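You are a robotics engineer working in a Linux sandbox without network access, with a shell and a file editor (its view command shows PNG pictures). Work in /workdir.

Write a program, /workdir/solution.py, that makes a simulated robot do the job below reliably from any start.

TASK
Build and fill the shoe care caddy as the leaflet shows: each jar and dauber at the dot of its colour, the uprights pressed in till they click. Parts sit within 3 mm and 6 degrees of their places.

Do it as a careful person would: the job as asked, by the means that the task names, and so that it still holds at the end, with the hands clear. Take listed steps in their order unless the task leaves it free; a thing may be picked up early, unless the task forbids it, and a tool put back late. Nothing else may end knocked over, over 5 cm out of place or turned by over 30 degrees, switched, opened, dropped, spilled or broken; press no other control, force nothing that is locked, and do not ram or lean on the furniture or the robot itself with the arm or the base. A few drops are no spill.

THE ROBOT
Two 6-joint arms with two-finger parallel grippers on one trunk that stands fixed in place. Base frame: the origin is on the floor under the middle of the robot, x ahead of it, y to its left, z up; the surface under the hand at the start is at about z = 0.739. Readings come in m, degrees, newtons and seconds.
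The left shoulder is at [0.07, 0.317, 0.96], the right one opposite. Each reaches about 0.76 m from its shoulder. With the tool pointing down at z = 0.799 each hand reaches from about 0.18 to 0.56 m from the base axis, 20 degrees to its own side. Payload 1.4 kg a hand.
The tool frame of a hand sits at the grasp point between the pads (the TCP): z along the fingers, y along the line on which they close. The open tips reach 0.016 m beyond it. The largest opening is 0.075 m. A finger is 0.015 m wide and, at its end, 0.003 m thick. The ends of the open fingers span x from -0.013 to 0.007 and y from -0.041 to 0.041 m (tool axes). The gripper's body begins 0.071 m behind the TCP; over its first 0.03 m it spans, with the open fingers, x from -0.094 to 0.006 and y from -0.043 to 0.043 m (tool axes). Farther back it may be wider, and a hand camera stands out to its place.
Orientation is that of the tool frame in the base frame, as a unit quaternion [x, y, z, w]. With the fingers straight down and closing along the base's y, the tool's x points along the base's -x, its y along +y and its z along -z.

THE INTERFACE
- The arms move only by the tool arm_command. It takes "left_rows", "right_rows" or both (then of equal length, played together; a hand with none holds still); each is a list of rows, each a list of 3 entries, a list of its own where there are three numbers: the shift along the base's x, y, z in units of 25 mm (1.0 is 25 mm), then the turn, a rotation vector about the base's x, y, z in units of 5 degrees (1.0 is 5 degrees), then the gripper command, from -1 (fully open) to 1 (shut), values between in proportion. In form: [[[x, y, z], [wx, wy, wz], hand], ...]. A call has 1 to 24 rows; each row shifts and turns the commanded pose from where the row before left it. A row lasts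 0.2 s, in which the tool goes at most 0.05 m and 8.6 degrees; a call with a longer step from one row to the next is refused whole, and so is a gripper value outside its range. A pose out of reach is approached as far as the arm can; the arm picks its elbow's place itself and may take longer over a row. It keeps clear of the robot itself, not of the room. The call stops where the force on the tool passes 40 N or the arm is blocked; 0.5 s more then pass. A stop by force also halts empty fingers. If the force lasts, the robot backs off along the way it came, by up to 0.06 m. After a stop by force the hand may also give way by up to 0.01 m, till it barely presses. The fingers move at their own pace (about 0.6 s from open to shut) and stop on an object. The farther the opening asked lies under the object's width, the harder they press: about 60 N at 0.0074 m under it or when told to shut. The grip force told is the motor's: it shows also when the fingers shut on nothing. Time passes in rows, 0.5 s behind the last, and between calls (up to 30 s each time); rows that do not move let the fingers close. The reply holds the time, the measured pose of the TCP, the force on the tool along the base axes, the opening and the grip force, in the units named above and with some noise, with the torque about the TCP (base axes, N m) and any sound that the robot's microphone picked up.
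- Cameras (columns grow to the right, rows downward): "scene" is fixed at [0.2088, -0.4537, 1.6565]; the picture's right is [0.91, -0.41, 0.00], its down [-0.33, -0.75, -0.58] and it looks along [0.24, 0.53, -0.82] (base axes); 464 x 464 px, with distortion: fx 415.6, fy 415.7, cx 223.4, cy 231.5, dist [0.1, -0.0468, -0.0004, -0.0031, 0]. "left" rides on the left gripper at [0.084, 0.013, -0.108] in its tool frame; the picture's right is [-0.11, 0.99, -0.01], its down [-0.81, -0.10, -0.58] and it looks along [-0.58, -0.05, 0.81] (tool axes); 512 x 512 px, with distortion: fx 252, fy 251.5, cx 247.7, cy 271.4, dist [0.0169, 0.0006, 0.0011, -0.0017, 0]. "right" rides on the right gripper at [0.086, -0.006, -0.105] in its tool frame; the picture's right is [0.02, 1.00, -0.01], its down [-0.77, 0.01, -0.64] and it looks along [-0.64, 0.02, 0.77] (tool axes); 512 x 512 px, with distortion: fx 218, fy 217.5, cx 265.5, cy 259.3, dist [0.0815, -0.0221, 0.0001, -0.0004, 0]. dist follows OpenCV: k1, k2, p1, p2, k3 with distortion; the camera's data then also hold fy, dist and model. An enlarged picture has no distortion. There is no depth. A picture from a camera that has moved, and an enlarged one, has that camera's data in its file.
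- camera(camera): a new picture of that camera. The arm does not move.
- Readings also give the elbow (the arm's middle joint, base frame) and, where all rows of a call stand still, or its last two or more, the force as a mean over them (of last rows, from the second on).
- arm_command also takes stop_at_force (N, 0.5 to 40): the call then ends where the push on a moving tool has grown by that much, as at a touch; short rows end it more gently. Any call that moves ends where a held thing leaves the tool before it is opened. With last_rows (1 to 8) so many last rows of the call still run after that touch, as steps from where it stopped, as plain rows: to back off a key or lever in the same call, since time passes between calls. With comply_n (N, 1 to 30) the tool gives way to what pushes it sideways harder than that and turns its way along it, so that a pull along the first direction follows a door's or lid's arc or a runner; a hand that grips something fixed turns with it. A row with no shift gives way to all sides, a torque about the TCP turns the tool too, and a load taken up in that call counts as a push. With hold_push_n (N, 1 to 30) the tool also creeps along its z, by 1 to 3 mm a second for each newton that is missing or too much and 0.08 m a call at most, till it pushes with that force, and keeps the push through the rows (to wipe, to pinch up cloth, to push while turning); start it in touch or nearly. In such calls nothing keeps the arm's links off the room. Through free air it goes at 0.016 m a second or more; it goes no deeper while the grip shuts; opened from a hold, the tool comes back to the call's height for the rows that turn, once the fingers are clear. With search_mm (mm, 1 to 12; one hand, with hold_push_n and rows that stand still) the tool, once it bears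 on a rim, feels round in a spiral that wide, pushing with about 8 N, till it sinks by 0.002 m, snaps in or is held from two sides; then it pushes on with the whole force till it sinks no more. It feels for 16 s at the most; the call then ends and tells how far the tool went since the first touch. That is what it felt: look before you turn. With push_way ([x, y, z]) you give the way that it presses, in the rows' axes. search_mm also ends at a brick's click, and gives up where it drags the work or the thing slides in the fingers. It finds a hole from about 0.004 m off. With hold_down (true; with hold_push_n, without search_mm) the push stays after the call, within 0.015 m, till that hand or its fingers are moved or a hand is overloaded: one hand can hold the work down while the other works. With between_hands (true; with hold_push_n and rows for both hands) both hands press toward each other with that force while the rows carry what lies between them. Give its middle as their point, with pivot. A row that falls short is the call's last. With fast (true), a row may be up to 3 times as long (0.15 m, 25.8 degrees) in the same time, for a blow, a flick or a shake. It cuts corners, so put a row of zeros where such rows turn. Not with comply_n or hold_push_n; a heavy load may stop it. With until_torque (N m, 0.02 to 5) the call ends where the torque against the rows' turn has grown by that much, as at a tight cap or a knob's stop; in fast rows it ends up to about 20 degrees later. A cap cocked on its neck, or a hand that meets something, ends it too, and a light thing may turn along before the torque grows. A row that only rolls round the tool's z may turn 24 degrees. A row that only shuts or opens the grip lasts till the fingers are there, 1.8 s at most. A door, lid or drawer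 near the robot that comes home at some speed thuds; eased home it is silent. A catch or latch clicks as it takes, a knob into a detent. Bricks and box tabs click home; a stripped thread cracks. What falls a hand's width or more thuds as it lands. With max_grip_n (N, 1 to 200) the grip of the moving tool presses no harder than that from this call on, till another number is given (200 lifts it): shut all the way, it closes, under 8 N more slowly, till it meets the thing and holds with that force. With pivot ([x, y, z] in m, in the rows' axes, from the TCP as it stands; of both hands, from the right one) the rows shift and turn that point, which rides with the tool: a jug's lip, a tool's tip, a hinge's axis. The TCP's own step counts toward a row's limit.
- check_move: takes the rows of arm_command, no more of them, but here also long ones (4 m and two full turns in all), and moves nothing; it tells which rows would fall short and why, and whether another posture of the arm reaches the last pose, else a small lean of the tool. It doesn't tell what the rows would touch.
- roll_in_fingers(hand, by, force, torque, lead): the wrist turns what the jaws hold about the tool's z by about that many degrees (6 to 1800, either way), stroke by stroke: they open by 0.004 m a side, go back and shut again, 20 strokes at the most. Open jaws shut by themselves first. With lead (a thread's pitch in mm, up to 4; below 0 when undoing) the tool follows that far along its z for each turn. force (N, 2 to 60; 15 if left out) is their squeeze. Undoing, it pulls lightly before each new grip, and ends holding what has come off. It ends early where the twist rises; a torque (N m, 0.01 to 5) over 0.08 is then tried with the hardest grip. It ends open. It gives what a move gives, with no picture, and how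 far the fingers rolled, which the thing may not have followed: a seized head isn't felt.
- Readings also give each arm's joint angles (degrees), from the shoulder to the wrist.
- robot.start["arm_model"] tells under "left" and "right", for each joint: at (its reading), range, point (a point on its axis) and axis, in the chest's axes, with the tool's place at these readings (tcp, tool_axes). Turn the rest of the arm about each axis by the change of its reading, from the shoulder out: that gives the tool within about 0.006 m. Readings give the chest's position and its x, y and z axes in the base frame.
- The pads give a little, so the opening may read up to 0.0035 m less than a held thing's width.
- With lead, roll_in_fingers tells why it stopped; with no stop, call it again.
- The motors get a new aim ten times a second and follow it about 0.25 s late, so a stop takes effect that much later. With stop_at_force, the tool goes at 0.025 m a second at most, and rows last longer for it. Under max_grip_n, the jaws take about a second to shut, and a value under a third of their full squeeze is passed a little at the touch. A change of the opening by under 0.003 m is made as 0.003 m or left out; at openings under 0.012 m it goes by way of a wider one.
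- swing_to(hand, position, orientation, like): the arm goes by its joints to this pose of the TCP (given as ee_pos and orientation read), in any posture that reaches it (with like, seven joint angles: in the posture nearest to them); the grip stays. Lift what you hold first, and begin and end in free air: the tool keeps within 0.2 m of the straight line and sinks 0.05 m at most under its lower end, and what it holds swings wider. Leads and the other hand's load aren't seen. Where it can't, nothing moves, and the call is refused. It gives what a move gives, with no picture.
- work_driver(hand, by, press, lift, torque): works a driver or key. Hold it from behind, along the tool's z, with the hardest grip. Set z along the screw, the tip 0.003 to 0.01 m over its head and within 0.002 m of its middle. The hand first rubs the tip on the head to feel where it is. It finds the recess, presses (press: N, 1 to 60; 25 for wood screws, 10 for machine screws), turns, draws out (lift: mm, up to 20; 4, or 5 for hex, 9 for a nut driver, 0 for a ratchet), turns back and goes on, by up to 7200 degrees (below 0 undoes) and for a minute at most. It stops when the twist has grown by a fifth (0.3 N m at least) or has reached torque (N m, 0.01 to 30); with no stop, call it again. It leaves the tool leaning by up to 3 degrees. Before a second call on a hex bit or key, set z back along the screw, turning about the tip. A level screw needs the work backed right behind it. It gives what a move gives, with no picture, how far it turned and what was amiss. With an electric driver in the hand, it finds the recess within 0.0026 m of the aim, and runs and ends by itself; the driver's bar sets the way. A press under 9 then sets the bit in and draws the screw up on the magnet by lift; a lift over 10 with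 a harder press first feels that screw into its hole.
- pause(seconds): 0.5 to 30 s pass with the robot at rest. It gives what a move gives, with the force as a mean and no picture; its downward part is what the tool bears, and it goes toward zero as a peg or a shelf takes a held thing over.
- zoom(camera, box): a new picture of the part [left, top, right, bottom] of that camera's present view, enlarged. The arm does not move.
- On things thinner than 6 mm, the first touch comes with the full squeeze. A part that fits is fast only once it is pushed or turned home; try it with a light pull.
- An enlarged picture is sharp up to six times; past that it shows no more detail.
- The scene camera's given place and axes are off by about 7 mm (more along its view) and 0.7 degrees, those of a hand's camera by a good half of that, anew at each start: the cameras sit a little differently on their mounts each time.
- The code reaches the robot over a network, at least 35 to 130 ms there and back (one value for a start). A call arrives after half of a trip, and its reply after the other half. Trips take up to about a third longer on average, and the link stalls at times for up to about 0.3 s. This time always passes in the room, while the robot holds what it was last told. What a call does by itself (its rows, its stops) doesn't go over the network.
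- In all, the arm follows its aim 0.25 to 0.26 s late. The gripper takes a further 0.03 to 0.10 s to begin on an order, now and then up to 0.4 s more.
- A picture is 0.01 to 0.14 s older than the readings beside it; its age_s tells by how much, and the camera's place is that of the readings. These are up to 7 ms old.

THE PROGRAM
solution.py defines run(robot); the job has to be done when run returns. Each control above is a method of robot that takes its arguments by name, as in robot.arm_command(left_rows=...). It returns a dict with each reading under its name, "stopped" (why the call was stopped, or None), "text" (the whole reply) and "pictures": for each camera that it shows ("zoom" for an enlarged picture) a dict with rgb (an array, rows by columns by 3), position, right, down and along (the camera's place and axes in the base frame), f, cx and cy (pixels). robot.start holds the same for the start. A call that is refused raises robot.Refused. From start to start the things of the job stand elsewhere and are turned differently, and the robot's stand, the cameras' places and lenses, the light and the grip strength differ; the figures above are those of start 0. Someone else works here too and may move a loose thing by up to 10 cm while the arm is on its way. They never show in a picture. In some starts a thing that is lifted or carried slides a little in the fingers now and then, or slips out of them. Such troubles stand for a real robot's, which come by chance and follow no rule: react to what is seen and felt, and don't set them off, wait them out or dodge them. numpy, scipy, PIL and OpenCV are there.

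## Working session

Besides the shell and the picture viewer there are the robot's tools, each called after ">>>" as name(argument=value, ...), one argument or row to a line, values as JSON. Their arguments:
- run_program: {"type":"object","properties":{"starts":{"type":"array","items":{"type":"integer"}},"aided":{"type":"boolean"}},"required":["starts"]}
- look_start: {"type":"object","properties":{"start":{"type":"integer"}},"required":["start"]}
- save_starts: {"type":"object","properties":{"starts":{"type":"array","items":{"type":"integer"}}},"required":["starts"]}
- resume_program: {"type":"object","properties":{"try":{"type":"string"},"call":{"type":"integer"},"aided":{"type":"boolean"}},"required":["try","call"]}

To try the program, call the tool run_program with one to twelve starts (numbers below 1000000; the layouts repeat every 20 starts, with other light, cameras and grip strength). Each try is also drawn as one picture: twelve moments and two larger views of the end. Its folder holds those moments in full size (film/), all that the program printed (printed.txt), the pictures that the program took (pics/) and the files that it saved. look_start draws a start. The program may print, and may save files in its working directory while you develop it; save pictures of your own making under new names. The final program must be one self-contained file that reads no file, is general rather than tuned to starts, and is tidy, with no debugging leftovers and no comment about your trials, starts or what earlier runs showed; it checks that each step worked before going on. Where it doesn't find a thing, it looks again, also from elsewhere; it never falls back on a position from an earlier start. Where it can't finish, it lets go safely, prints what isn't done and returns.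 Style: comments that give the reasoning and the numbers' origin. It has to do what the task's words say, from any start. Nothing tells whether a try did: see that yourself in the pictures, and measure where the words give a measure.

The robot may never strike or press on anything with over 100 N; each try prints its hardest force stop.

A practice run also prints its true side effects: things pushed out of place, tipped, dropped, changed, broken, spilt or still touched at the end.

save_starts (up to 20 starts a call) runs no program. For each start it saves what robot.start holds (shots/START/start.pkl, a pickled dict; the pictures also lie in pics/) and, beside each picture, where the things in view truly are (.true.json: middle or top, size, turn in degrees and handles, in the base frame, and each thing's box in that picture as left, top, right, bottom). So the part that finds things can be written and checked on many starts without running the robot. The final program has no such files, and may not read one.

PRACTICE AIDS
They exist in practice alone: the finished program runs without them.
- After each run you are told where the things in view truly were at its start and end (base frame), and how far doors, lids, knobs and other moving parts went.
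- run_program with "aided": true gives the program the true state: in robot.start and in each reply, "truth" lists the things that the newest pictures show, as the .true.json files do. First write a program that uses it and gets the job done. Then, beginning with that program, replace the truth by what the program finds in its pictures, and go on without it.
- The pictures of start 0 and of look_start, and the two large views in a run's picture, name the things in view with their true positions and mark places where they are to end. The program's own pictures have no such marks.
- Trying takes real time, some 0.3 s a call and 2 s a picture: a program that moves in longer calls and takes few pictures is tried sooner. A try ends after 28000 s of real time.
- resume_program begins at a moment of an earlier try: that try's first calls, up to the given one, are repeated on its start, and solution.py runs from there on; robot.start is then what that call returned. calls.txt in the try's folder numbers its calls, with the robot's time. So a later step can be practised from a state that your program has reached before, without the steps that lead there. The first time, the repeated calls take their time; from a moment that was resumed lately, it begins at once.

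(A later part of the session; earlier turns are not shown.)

View /workdir/tmp/a.png

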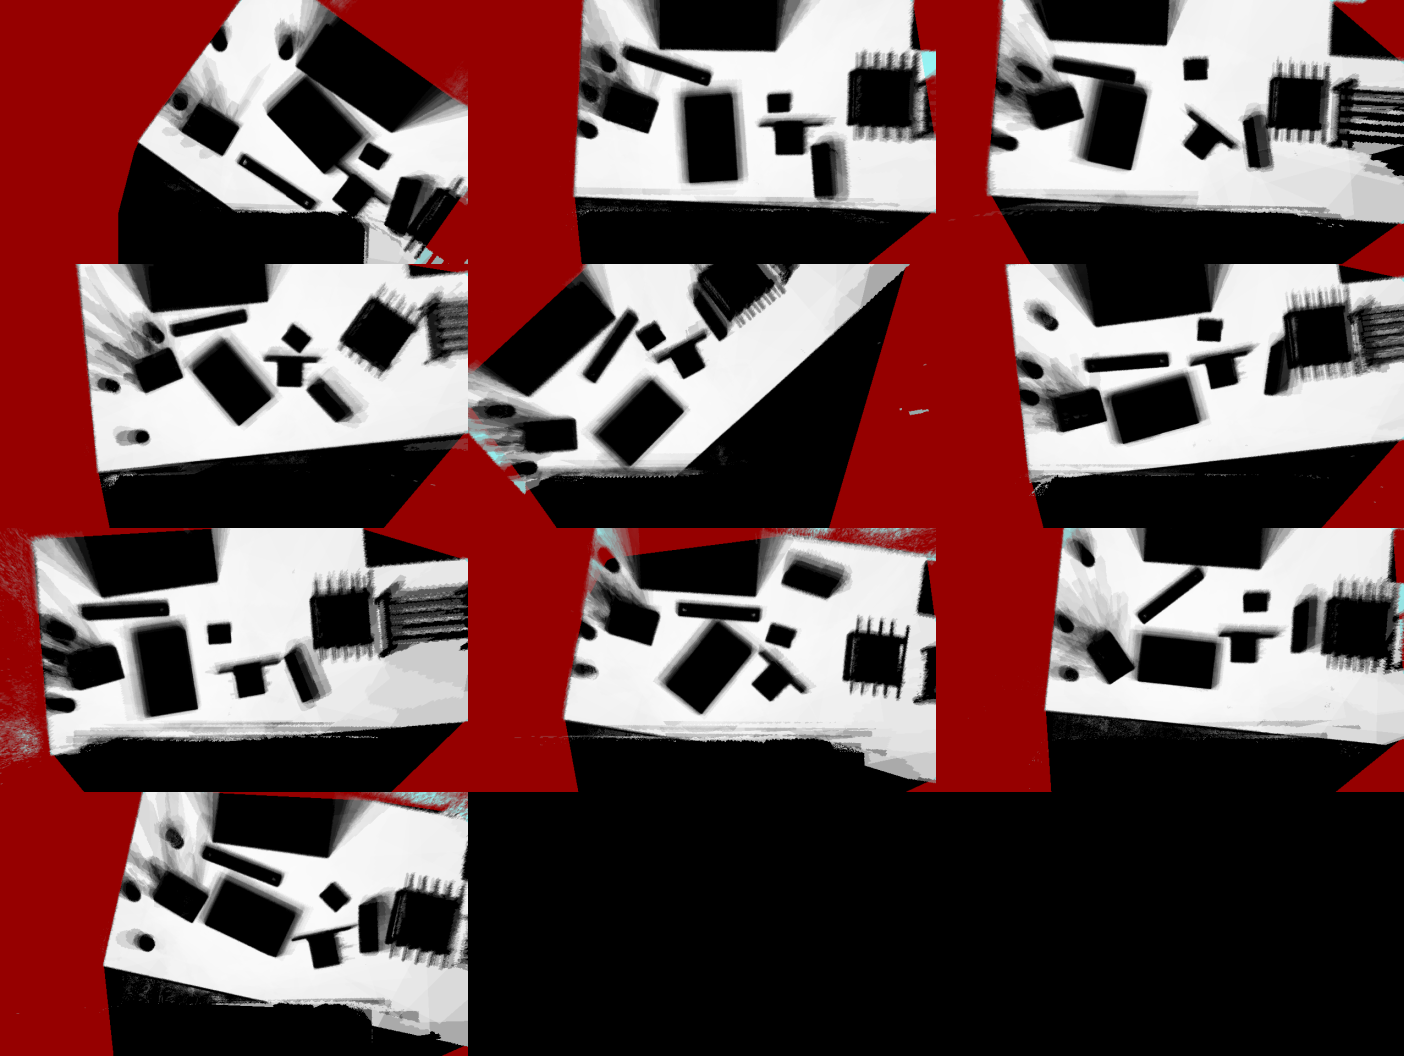

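```bash
cd /workdir && ls -la . src dev tools && wc -l src/*.py && cat src/00_head.py src/10_geometry.py src/20_shapes.py
```

```text
.:
total 52
drwxr-xr-x 11 agent agent 4096 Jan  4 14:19 .
drwxr-xr-x 22 root  root  4096 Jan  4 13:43 ..
drwxr-xr-x  3 agent agent 4096 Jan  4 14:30 dev
drwxr-xr-x  3 agent agent 4096 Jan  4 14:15 exp
drwxr-xr-x  2 agent agent 4096 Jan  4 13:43 pics
drwxr-xr-x 23 agent agent 4096 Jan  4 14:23 runs
drwxr-xr-x 28 agent agent 4096 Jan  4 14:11 shots
-rw-r--r--  1 agent agent   69 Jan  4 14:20 solution.py
drwxr-xr-x  2 agent agent 4096 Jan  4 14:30 src
drwxr-xr-x  3 agent agent 4096 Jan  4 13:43 start0
drwxr-xr-x  2 agent agent 4096 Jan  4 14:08 tmp
drwxr-xr-x  2 agent agent 4096 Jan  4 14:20 tools

dev:
total 116
drwxr-xr-x  3 agent agent  4096 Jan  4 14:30 .
drwxr-xr-x 11 agent agent  4096 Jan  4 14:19 ..
drwxr-xr-x  2 agent agent  4096 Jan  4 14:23 __pycache__
-rw-r--r--  1 agent agent  2173 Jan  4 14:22 cal_run.py
-rw-r--r--  1 agent agent  4276 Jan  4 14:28 dims.py
-rw-r--r--  1 agent agent 64406 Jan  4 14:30 lib.py
-rw-r--r--  1 agent agent  1791 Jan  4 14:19 t1.py
-rw-r--r--  1 agent agent  1013 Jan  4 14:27 t2.py
-rw-r--r--  1 agent agent   439 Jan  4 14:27 t3.py
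-rw-r--r--  1 agent agent  1290 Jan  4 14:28 t4.py
-rw-r--r--  1 agent agent   953 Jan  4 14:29 t5.py
-rw-r--r--  1 agent agent  1239 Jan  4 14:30 t6.py
-rw-r--r--  1 agent agent  1029 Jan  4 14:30 u.py

src:
total 88
drwxr-xr-x  2 agent agent  4096 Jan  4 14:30 .
drwxr-xr-x 11 agent agent  4096 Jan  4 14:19 ..
-rw-r--r--  1 agent agent   335 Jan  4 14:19 00_head.py
-rw-r--r--  1 agent agent  2676 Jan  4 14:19 10_geometry.py
-rw-r--r--  1 agent agent  6427 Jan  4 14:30 20_shapes.py
-rw-r--r--  1 agent agent  5969 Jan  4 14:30 25_kit.py
-rw-r--r--  1 agent agent 10013 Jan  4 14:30 30_vision.py
-rw-r--r--  1 agent agent 11587 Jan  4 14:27 40_arm.py
-rw-r--r--  1 agent agent  7776 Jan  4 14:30 50_room.py
-rw-r--r--  1 agent agent 10006 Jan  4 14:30 55_calibrate.py
-rw-r--r--  1 agent agent  9601 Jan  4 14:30 60_find.py

tools:
total 32
drwxr-xr-x  2 agent agent 4096 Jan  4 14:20 .
drwxr-xr-x 11 agent agent 4096 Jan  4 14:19 ..
-rw-r--r--  1 agent agent 1193 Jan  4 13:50 am.py
-rw-r--r--  1 agent agent  450 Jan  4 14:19 build.py
-rw-r--r--  1 agent agent  535 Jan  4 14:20 ed.py
-rw-r--r--  1 agent agent  791 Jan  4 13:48 mont.py
-rw-r--r--  1 agent agent  537 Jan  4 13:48 ov.py
-rw-r--r--  1 agent agent  915 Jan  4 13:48 tr.py
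   13 src/00_head.py
   84 src/10_geometry.py
  129 src/20_shapes.py
  102 src/25_kit.py
  196 src/30_vision.py
  219 src/40_arm.py
  153 src/50_room.py
  185 src/55_calibrate.py
  169 src/60_find.py
 1250 total
"""Build and fill the shoe care caddy."""
import itertools

import cv2
import numpy as np
from scipy import ndimage
from scipy.optimize import least_squares
from scipy.spatial import ConvexHull
from scipy.spatial.transform import Rotation


class Trouble(Exception):
    """A step did not work. The text says what was seen or felt."""
# ------------------------------------------------------------------------------------------------
# Poses are 4 x 4 matrices in metres and radians. Most helpers also take whole stacks of them.
# ------------------------------------------------------------------------------------------------
MM = 0.001
DEG = np.pi / 180
X, Y, Z = 0, 1, 2
UP = np.array([0.0, 0.0, 1.0])


def length(vectors):
    return np.linalg.norm(vectors, axis=-1)


def unit(vectors):
    return vectors / (length(vectors)[..., None] + 1e-12)


def shift(step):
    step = np.asarray(step, float)
    pose = np.tile(np.eye(4), step.shape[:-1] + (1, 1))
    pose[..., :3, 3] = step
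    return pose


def spin(axis, angle):
    angle = np.asarray(angle, float)
    pose = np.tile(np.eye(4), angle.shape + (1, 1))
    u, v = (axis + 1) % 3, (axis + 2) % 3
    pose[..., u, u] = pose[..., v, v] = np.cos(angle)
    pose[..., v, u] = np.sin(angle)
    pose[..., u, v] = -np.sin(angle)
    return pose


def inverse(pose):
    result = shift(-np.einsum("...ji,...j->...i", pose[..., :3, :3], pose[..., :3, 3]))
    result[..., :3, :3] = np.swapaxes(pose[..., :3, :3], -1, -2)
    return result


def place(pose, point):
    """One point, carried by a pose or by each pose of a stack."""
    return pose[..., :3, :3] @ np.asarray(point, float) + pose[..., :3, 3]


def apply(pose, points):
    """A list of points, carried by a pose or by each pose of a stack."""
    return points @ np.swapaxes(pose[..., :3, :3], -1, -2) + pose[..., None, :3, 3]


def nudge(change):
    """The pose for six numbers: a shift and a rotation vector."""
    pose = shift(change[:3])
    pose[:3, :3] = cv2.Rodrigues(np.array(change[3:], float))[0]
    return pose


def twist(pose):
    """The six numbers of a pose; undoes nudge."""
    return np.r_[pose[:3, 3], Rotation.from_matrix(pose[:3, :3]).as_rotvec()]


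def difference(start, end):
    """Shift and turn from one pose to another, along the base's axes."""
    return np.r_[end[:3, 3] - start[:3, 3], twist(end @ inverse(start))[3:]]


def advance(pose, change):
    """A pose shifted, and turned about its own origin, along the base's axes; undoes difference."""
    return shift(pose[:3, 3]) @ nudge(change) @ shift(-pose[:3, 3]) @ pose


def heading(pose):
    return np.arctan2(pose[..., Y, X], pose[..., X, X])


def spread(millimetres, degrees):
    """Six standard deviations from one or three for the shift and one or three for the turn."""
    return np.r_[np.ones(3) * millimetres * MM, np.ones(3) * degrees * DEG]


def grid(*axes):
    """All combinations of the given values, one in each row."""
    return np.array(list(itertools.product(*axes)), float)
# ------------------------------------------------------------------------------------------------
# Shapes: convex pieces to test clearance and lines of sight, and edges to match with pictures.
# ------------------------------------------------------------------------------------------------
# A piece is bounded along these directions: exact for a block, a twelve-sided prism for a cylinder.
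BOUNDS = np.vstack([spin(Z, np.arange(6) * 30 * DEG)[:, :3, X], UP])
EDGE_STEP = 1.5 * MM


class Piece:
    """A part of a shape, in mm. An edge is its two ends and the normals of its two faces."""

    def __init__(self, solids, edges):
        self.solids = solids
        self.edges = np.array(edges, float)
        self.paint = "wood"

    def painted(self, paint):
        self.paint = paint
        return self


def blocks(added, removed=()):
    """Blocks (x0, x1, y0, y1, z0, z1), less those removed, with the creases that result."""
    spans = np.sort(np.array([*added, *removed], float).reshape(-1, 3, 2), axis=2)
    cuts = [np.unique(spans[:, axis].round(6)) for axis in (X, Y, Z)]
    middles = np.stack(np.meshgrid(*[(c[1:] + c[:-1]) / 2 for c in cuts], indexing="ij"), -1)
    filled = np.zeros(middles.shape[:3], bool)
    for index, span in enumerate(spans):
        filled[((middles > span[:, 0]) & (middles < span[:, 1])).all(-1)] = index < len(added)

    # A grid line is a crease where the four cells round it do not make a flat face.
    edges = []
    for axis, u, v in ((X, Y, Z), (Y, X, Z), (Z, X, Y)):
        cells = np.pad(np.moveaxis(filled, axis, -1), 1).astype(int)
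        crease = cells[1:, 1:] + cells[:-1, :-1] != cells[1:, :-1] + cells[:-1, 1:]
        change = np.diff(crease.astype(int))
        for (i, j, first), (_, _, last) in zip(np.argwhere(change > 0), np.argwhere(change < 0)):
            edge = np.zeros((4, 3))
            edge[:2, axis] = cuts[axis][[first, last]]
            edge[:2, u], edge[:2, v] = cuts[u][i], cuts[v][j]
            edges.append(edge)

    # Cover the filled cells with few blocks, each grown as far as it will go.
    solids, uncovered = [], filled.copy()
    while uncovered.any():
        low = np.argwhere(uncovered)[0]
        high = low + 1
        for axis, (end, step) in itertools.product((Z, X, Y), ((high, 1), (low, -1))):
            while (0 <= end[axis] <= filled.shape[axis]
                   and filled[tuple(map(slice, low, high))].all()):
                end[axis] += step
            end[axis] -= step
        uncovered[tuple(map(slice, low, high))] = False
        solids.append(grid(*[c[[a, b]] for c, a, b in zip(cuts, low, high)]))
    return Piece(solids, edges)


def convex(points):
    hull = ConvexHull(points)
    normals = hull.equations[:, :3]
    edges = [[*points[np.delete(hull.simplices[face], corner)], normals[face], normals[other]]
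             for (face, corner), other in np.ndenumerate(hull.neighbors)
             if other > face and normals[face] @ normals[other] < 0.9999]
    return Piece([points[hull.vertices]], edges)


def circle(centre, radius, axis=Z):
    return centre + radius * spin(axis, np.arange(32) * np.pi / 16)[:, :3, (axis + 1) % 3]


def turned(*profile):
    """A convex body turned about z, from its (radius, height) pairs."""
    return convex(np.vstack([circle(height * UP, radius) for radius, height in profile]))


def ring(centre, radius, axis=Z):
    """The rim of a hole or of a painted dot."""
    points = circle(centre, radius, axis)
    return Piece([], np.stack([points, np.roll(points, 1, 0), 0 * points, 0 * points], 1))


class Shape:
    """Pieces joined and brought to metres at the scale of this kit."""

    def __init__(self, scale, *pieces):
        self.solids = [solid * scale * MM for piece in pieces for solid in piece.solids]
        self.paints = [piece.paint for piece in pieces for _ in piece.solids]
        self.slabs = np.array([np.sort(solid @ BOUNDS.T, axis=0)[[0, -1]] for solid in self.solids])
        self.corners = np.vstack(self.solids)
        self.size = np.ptp(self.corners, axis=0)
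        self.middle = self.corners.min(0) + self.size / 2
        self.radius = length(self.corners - self.middle).max()

        edges = np.vstack([piece.edges for piece in pieces])
        starts, runs = edges[:, 0] * scale * MM, (edges[:, 1] - edges[:, 0]) * scale * MM
        counts = np.ceil(length(runs) / EDGE_STEP).astype(int)
        edge = np.repeat(np.arange(len(edges)), counts)
        along = np.concatenate([(np.arange(count) + 0.5) / count for count in counts])
        self.points = starts[edge] + along[:, None] * runs[edge]
        self.steps = (runs / counts[:, None])[edge]
        self.normals = edges[edge, 2:]
        # Faces that meet at under 50 degrees belong to a curve, which shows only as an outline.
        self.sharp = self.normals.prod(1).sum(1) < np.cos(50 * DEG)
        first_solid = np.cumsum([0] + [len(piece.solids) for piece in pieces[:-1]])
        owner = np.repeat(first_solid, [len(piece.edges) for piece in pieces])[edge]
        self.owner = np.where(self.normals.any((1, 2)), owner, -1)

    def distances(self, points):
        """How far each point is outside each solid at least; negative inside."""
        reach = (points @ BOUNDS.T)[..., None, :]
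        return np.maximum(self.slabs[:, 0] - reach, reach - self.slabs[:, 1]).max(-1)

    def crossed(self, eye, points, margin):
        """For each point and solid, whether the line from the point to the eye runs through it."""
        start = (points @ BOUNDS.T)[:, None]
        run = BOUNDS @ eye - start + 1e-12
        near = (self.slabs[:, 0] - margin - start) / run
        far = (self.slabs[:, 1] + margin - start) / run
        enter, leave = np.minimum(near, far).max(-1), np.maximum(near, far).min(-1)
        return (leave > np.maximum(enter, 0)) & (enter < 1)

    def edges_seen_from(self, eye):
        """Indices of the edge points that show from this place in the shape's own frame."""
        facing = np.einsum("nkj,nj->nk", self.normals, eye - self.points) >= 0
        index = np.flatnonzero(np.where(self.sharp, facing.any(1), facing[:, 0] != facing[:, 1]))
        crossed = self.crossed(eye, self.points[index], -0.1 * MM)
        # A round piece lies inside its own prism; its normals have already told what shows of it.
        crossed &= self.owner[index, None] != np.arange(len(self.solids))
        return index[~crossed.any(1)]
```

```bash
cd /workdir && cat src/25_kit.py src/30_vision.py
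```

```text
# ------------------------------------------------------------------------------------------------
# The kit, in mm as measured in enlarged pictures, for a box 277.5 mm long. All parts of a kit share
# one scale, which the calibration finds. The box's frame lies under its middle, with x along it and
# y towards the thick wall. Each part's frame lies at the end that goes in first, with z out of it.
# ------------------------------------------------------------------------------------------------
BOX_LENGTH, BOX_WIDTH, BOX_HEIGHT, BOX_FLOOR = 277.5, 161.8, 36.0, 7.7
SPINE_Y = -8.0                      # the line of the long divider, the uprights and the bar
SHORT_X, MORTISE_X = 33.7, 121.0
DOT_X = (-67.45, 0.0, 67.45)        # the jars' dots and the daubers' holes
JAR_Y, DAUBER_Y = -41.1, 67.9
SMALL_DOT_OFFSET = 16.1             # from a dauber's hole to its dot, along x


def box_shape(scale):
    inside = (BOX_FLOOR, BOX_HEIGHT)
    hollows = [(-98.7, 98.7, -70.9, 55.1, *inside),
               (-103.55, 103.55, SPINE_Y - 3.15, SPINE_Y + 3.15, *inside)]
    for side in (-1, 1):
        hollows += [(side * SHORT_X - 3.15, side * SHORT_X + 3.15, -75.7, -70.9, *inside),
                    (side * MORTISE_X - 8.3, side * MORTISE_X + 8.3,
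                     SPINE_Y - 20.4, SPINE_Y + 20.4, *inside)]
    body = (-BOX_LENGTH / 2, BOX_LENGTH / 2, -BOX_WIDTH / 2, BOX_WIDTH / 2, 0, BOX_HEIGHT)
    marks = [mark for x in DOT_X for mark in (
        ring((x, DAUBER_Y, BOX_HEIGHT), 5.3),
        ring((x + SMALL_DOT_OFFSET, DAUBER_Y, BOX_HEIGHT), 5.2),
        ring((x, JAR_Y, BOX_FLOOR), 11.65))]
    wood = blocks([body], hollows)
    # The contact shadow blurs the edges that lie on the table, so they are left out.
    wood.edges = wood.edges[wood.edges[:, :2, Z].any(1)]
    return Shape(scale, wood, *marks)


DIVIDER_THICKNESS, DIVIDER_HEIGHT = 4.7, 28.0
SHORT_SLOT_Y = 29.2                 # the slot of a short divider, from its middle
SHOULDER, PEG_HOLE, UPRIGHT_HEIGHT = 114.0, 135.8, 149.2
BAR_WIDTH, BAR_THICKNESS = 35.8, 16.0
PEG_SHAFT = 41.1
RACK_FLOOR = 4.7                    # parts in a rack stand this far above the table
CREAMS = ("red", "brown", "black")
ON_FACE, ON_SIDE, UPSIDE_DOWN = spin(Y, 90 * DEG), spin(X, 90 * DEG), spin(X, 180 * DEG)


def plank(along_x, along_y, low, high, x=0.0, y=0.0):
    return (x - along_x / 2, x + along_x / 2, y - along_y / 2, y + along_y / 2, low, high)


def brush_back():
    """A plank with rounded corners and a rounded upper edge."""
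    outlines = []
    for inset, height in ((0, 23.7), (0, 41.2), (0.9, 43.4), (3.1, 44.3)):
        corner = apply(spin(Z, np.pi / 32), circle(height * UP, 11.7 - inset))
        outlines.append(corner + np.sign(corner) * (80.4, 11.1, 0))
    return convex(np.vstack(outlines))


class Kind:
    """What parts of one kind share."""

    def __init__(self, name, scale, pieces, turns, delivered, lying, rack=0.0):
        self.name = name
        self.shape = Shape(scale, *pieces)
        self.turns = spin(Z, np.arange(turns) * 2 * np.pi / turns)      # that leave it as it was
        self.rack = rack * scale * MM                                   # the height of its rack
        # How it may rest, from the table up: first as it is laid out, then as it may fall.
        self.rests = [shift((scale - 1) * delivered[:3, 3]) @ delivered]
        self.rests += [shift(-apply(turn, self.shape.corners)[:, Z].min() * UP) @ turn for turn in lying]
        # Small balls along its edges stand for it while it is carried.
        index = np.unique(np.rint(self.shape.points / (10 * MM)), axis=0, return_index=True)[1]
        self.balls = np.c_[self.shape.points[index], np.full(len(index), 2 * MM)]


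def kinds_of_parts(scale):
    level, racked = np.eye(4), shift(RACK_FLOOR * MM * UP)
    long_divider = blocks([plank(204.9, DIVIDER_THICKNESS, 0, DIVIDER_HEIGHT)],
                          [plank(6.2, DIVIDER_THICKNESS, 13.5, DIVIDER_HEIGHT, x=side * SHORT_X)
                           for side in (-1, 1)])
    short_divider = blocks([plank(DIVIDER_THICKNESS, 75.6, 0, DIVIDER_HEIGHT)],
                           [plank(DIVIDER_THICKNESS, 6.2, 0, 14.5, y=SHORT_SLOT_Y)])
    brush = [blocks([plank(171, 38, 0, 23.7)]).painted("black"), brush_back().painted("dark wood")]
    jar = [turned((22.8, 0), (23.7, 2.6)).painted("cream"),
           turned((23.7, 2.6), (23.7, 25.5)).painted(None),
           turned((25, 25.5), (25, 42.8), (23.4, 45.5)).painted("cream")]
    dauber = [turned((4.2, 0), (5, 1.2), (5, 60)),
              turned((6, 60), (12.5, 65.6), (12.5, 79.8)).painted("cream"),
              turned((10.6, 79.8), (10.3, 97)).painted("cream")]
    upright = [blocks([plank(15.7, 39.7, 0, SHOULDER), plank(15.7, 19.7, SHOULDER, UPRIGHT_HEIGHT)]),
               *[ring((0, side * 9.85, PEG_HOLE), 4.3, Y) for side in (-1, 1)]]
    bar = blocks([plank(285.6, BAR_WIDTH, 0, BAR_THICKNESS)],
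                 [plank(17.3, 21.2, 0, BAR_THICKNESS, x=side * MORTISE_X) for side in (-1, 1)])
    peg = [turned((2.6, 0), (4, 4.1), (4, PEG_SHAFT)),
           turned((8, PEG_SHAFT), (8, 55.3), (6.6, 56.7)).painted("blue")]
    # A stick with a head lies on both, a few degrees off level.
    on_head = spin(X, 87 * DEG)
    kinds = [Kind("long divider", scale, [long_divider], 2, racked, [level, ON_SIDE], rack=15),
             Kind("short divider", scale, [short_divider], 1, racked, [level, ON_FACE], rack=15),
             Kind("brush", scale, brush, 2, level, [ON_SIDE, UPSIDE_DOWN]),
             Kind("jar", scale, jar, 24, level, [ON_SIDE, UPSIDE_DOWN]),
             Kind("dauber", scale, dauber, 24, racked, [on_head], rack=26),
             Kind("upright", scale, upright, 2, racked, [level, ON_FACE, ON_SIDE], rack=26),
             Kind("bar", scale, [bar], 2, level, [ON_SIDE]),
             Kind("peg", scale, peg, 24, shift(11.8 * MM * UP) @ ON_SIDE, [on_head, UPSIDE_DOWN], rack=6)]
    return {kind.name: kind for kind in kinds}
# ------------------------------------------------------------------------------------------------
# Pictures, and the fit of shapes to the edges in them.
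# ------------------------------------------------------------------------------------------------
CAMERA_SPREAD = spread(0.8, 0.15)       # of a hand camera's pose once the arm is calibrated


class View:
    """An enlarged picture from a hand's camera; enlarged pictures are free of distortion."""

    def __init__(self, picture, arm):
        self.rgb = cv2.GaussianBlur(np.asarray(picture["rgb"], np.uint8), (0, 0), 0.8)
        self.size = len(self.rgb)
        self.focal = picture["f"]
        self.centre = np.array([picture["cx"], picture["cy"]])
        self.stated_pose = stated_camera(picture)
        self.arm = arm
        self.postures = [(each, each.joints, each.width) for each in (arm, arm.other)]
        self.labels = None
        self.relocate()

    def relocate(self):
        """Works out, by the present calibration, where the camera and both arms were."""
        self.pose = self.arm.true_camera(self.postures[0][1], self.stated_pose)
        self.balls = np.vstack([arm.balls(joints, width) for arm, joints, width in self.postures])

    def pixels(self, points):
        """Where points given in the camera's frame show."""
        return points[..., :2] / np.maximum(points[..., 2:], MM) * self.focal + self.centre

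    def frames(self, pixels):
        return ((pixels > 4) & (pixels < self.size - 5)).all(-1)

    def colours(self, pixels):
        where = np.asarray(pixels, np.float32).reshape(len(pixels), -1, 2)
        found = cv2.remap(self.rgb, where, None, cv2.INTER_LINEAR, borderMode=cv2.BORDER_REPLICATE)
        return found.reshape(pixels.shape[:-1] + (3,)).astype(np.float32)

    def colours_at(self, points):
        return self.colours(self.pixels(apply(inverse(self.pose), points)))

    def on_level(self, pixels, height):
        """Where the rays through these pixels meet a level plane."""
        rays = np.c_[(pixels - self.centre) / self.focal, np.ones(len(pixels))] @ self.pose[:3, :3].T
        return self.pose[:3, 3] + rays * (height - self.pose[Z, 3]) / np.minimum(rays[:, 2:], -0.05)

    def shows(self, points, things=()):
        """Which points of the room are in the picture and behind neither an arm nor a thing."""
        shown = self.frames(self.pixels(apply(inverse(self.pose), points)))
        shown[shown] = in_sight(self.pose[:3, 3], points[shown], self.balls, things)
        return shown

    def edges_across(self, pixels, normals, reach):
        """The four strongest edges within reach of each pixel along its normal: offset, weight."""
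        steps = np.arange(-reach - 2, reach + 3)
        line = pixels[:, None] + steps[:, None] * normals[:, None]
        aside = (normals[:, ::-1] * (-1.5, 1.5))[:, None]
        profile = sum(self.colours(line + side * aside) for side in (-1, 0, 1)) / 3
        slope = length(profile[:, 2:] - profile[:, :-2])
        before, here, after = slope[:, :-2], slope[:, 1:-1], slope[:, 2:]
        contrast = here * ((here > before) & (here >= after)) / (length(profile[:, 2:-2]) + 40)
        offsets = steps[2:-2] + (before - after) / np.minimum(2 * (before + after) - 4 * here, -1e-6)
        best = np.argsort(-contrast, axis=1)[:, :4]
        # Grain and noise stay near 2 % contrast; an edge between two faces has 10 % or more.
        weights = np.clip((np.take_along_axis(contrast, best, 1) - 0.02) / 0.08, 0, 1)
        return np.take_along_axis(offsets, best, 1), weights


def stated_camera(picture):
    pose = shift(picture["position"])
    axes = np.array([picture["right"], picture["down"], picture["along"]]).T
    pose[:3, :3] = Rotation.from_matrix(axes).as_matrix()
    return pose


def in_sight(eye, points, balls, things=()):
    """Which points have a free line to the eye. 3 mm on each ball close the gaps between them."""
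    rays, centres = unit(points - eye), balls[:, :3] - eye
    along = rays @ centres.T
    passes = length(centres) ** 2 - along ** 2 > (balls[:, 3] + 3 * MM) ** 2
    # The balls of the camera's own housing and stalk lie at the eye, out of its view.
    aside = (along < 0) | (along > length(points - eye)[:, None]) | (length(centres) < 0.05)
    free = (passes | aside).all(1)
    for thing in things:
        centre = thing.middle - eye
        near = free & (length(np.cross(rays, centre)) < thing.shape.radius)
        if near.any():
            local = inverse(thing.pose)
            free[near] = ~thing.shape.crossed(place(local, eye), apply(local, points[near]),
                                              0.7 * MM).any(1)
    return free


class Link:
    """An uncertain pose. Its spread is given in the frame of the pivot, which it turns about."""

    def __init__(self, pose, sigma, pivot=None):
        self.pivot = pose if pivot is None else pivot
        self.rest = inverse(self.pivot) @ pose
        self.sigma = sigma
        self.change = np.zeros(6)

    @property
    def pose(self):
        return self.pivot @ nudge(self.change) @ self.rest


class Sight:
    """The edges of a shape that a view shows.

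    camera is the view's own link and chain leads from the room to the shape, so one fit can join
    both cameras, the box and a part that hangs on one camera's hand.
    """

    def __init__(self, view, shape, camera, chain, hiding=(), floor=None):
        self.view, self.camera, self.chain = view, camera, chain
        to_camera = self.frames()[0]
        index = shape.edges_seen_from(inverse(to_camera)[:3, 3])
        # Keep a point every few pixels, so that far and foreshortened edges count for less.
        ends = [view.pixels(apply(to_camera, shape.points[index] + side * shape.steps[index]))
                for side in (-0.5, 0.5)]
        drawn = np.cumsum(length(ends[1] - ends[0]) * view.frames(ends[0]) * view.frames(ends[1]))
        index = index[np.diff(drawn // max(3.0, drawn.max(initial=0) / 600), prepend=0) > 0]
        shown = view.shows(apply(view.pose @ to_camera, shape.points[index]), hiding)
        if floor is not None:
            shown &= apply(camera.pose @ to_camera, shape.points[index])[:, Z] > floor
        self.points, self.steps = shape.points[index[shown]], shape.steps[index[shown]]
        self.found = np.zeros(len(self.points))

    def frames(self):
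        """The shape's frame and each link's pivot, as the camera has them."""
        frame = inverse(self.camera.pose)
        pivots = [(self.camera, -1, frame @ self.camera.pivot @ shift(self.camera.change[:3]))]
        for link in self.chain:
            pivots.append((link, 1, frame @ link.pivot @ shift(link.change[:3])))
            frame = frame @ link.pose
        return frame, pivots

    def search(self, tolerance):
        """Looks for edges on both sides of where the links now put the shape's."""
        frame = self.frames()[0]
        points = apply(frame, self.points)
        pixels = self.view.pixels(points)
        ahead = self.view.pixels(apply(frame, self.points + 0.1 * self.steps))
        self.normals = unit(ahead - pixels)[:, ::-1] * (1, -1)
        self.per_metre = self.view.focal / max(np.median(points[:, Z]), 0.05)
        self.window = max(tolerance * self.per_metre, 0.7)
        offsets, self.weights = self.view.edges_across(pixels, self.normals,
                                                       int(2.5 * self.window) + 1)
        self.targets = (pixels * self.normals).sum(1)[:, None] + offsets

    def equations(self, links):
        """Weighted misses of the edge points, and how they change with the links."""
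        frame, pivots = self.frames()
        points = apply(frame, self.points)
        misses = self.targets - (self.view.pixels(points) * self.normals).sum(1)[:, None]
        belief = self.weights * np.exp(-0.5 * (misses / self.window) ** 2)
        total = belief.sum(1)
        self.found = np.minimum(1.3 * total / (total + 0.3), 1)
        depth = np.maximum(points[:, 2:], MM)
        inward = -(self.normals * points[:, :2]).sum(1, keepdims=True) / depth
        slope = np.c_[self.normals, inward] * self.view.focal / depth
        rows = np.zeros((len(points), len(links), 6))
        for link, sign, pivot in pivots:
            lever = np.cross(points - pivot[:3, 3], slope)
            rows[:, links.index(link)] += sign * np.c_[slope @ pivot[:3, :3], lever @ pivot[:3, :3]]
        # Neighbouring points share the model's error, so each counts as good to only about 1 mm.
        weight = np.sqrt(self.found / (2 + (MM * self.per_metre) ** 2 + (2 * self.window) ** 2))
        return (rows.reshape(len(points), -1) * weight[:, None],
                (belief * misses).sum(1) / (total + 1e-9) * weight)


def fit(sights, tolerance, finest=0.3 * MM):
    """Moves the links till the edges match, narrowing the search. Returns the information matrix."""
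    links = list(dict.fromkeys(link for s in sights for link in (s.camera, *s.chain)))
    sigma = np.concatenate([link.sigma for link in links])
    sights = [sight for sight in sights if len(sight.points)]
    rounds = int(np.ceil(np.log(tolerance / finest) / np.log(1.7))) + 1
    for window in np.geomspace(tolerance, finest, rounds):
        for sight in sights:
            sight.search(window)
        for _ in range(3):
            information = np.diag(sigma ** -2.0)
            pull = -np.concatenate([link.change for link in links]) / sigma ** 2
            for sight in sights:
                rows, misses = sight.equations(links)
                information += rows.T @ rows
                pull += rows.T @ misses
            for link, step in zip(links, np.linalg.solve(information, pull).reshape(-1, 6)):
                link.change = link.change + step
    return information


def match(sights):
    """The share of the expected edge points that the last fit found; a few points prove nothing."""
    found = np.concatenate([sight.found for sight in sights])
    return found.sum() / max(len(found), 30)
```

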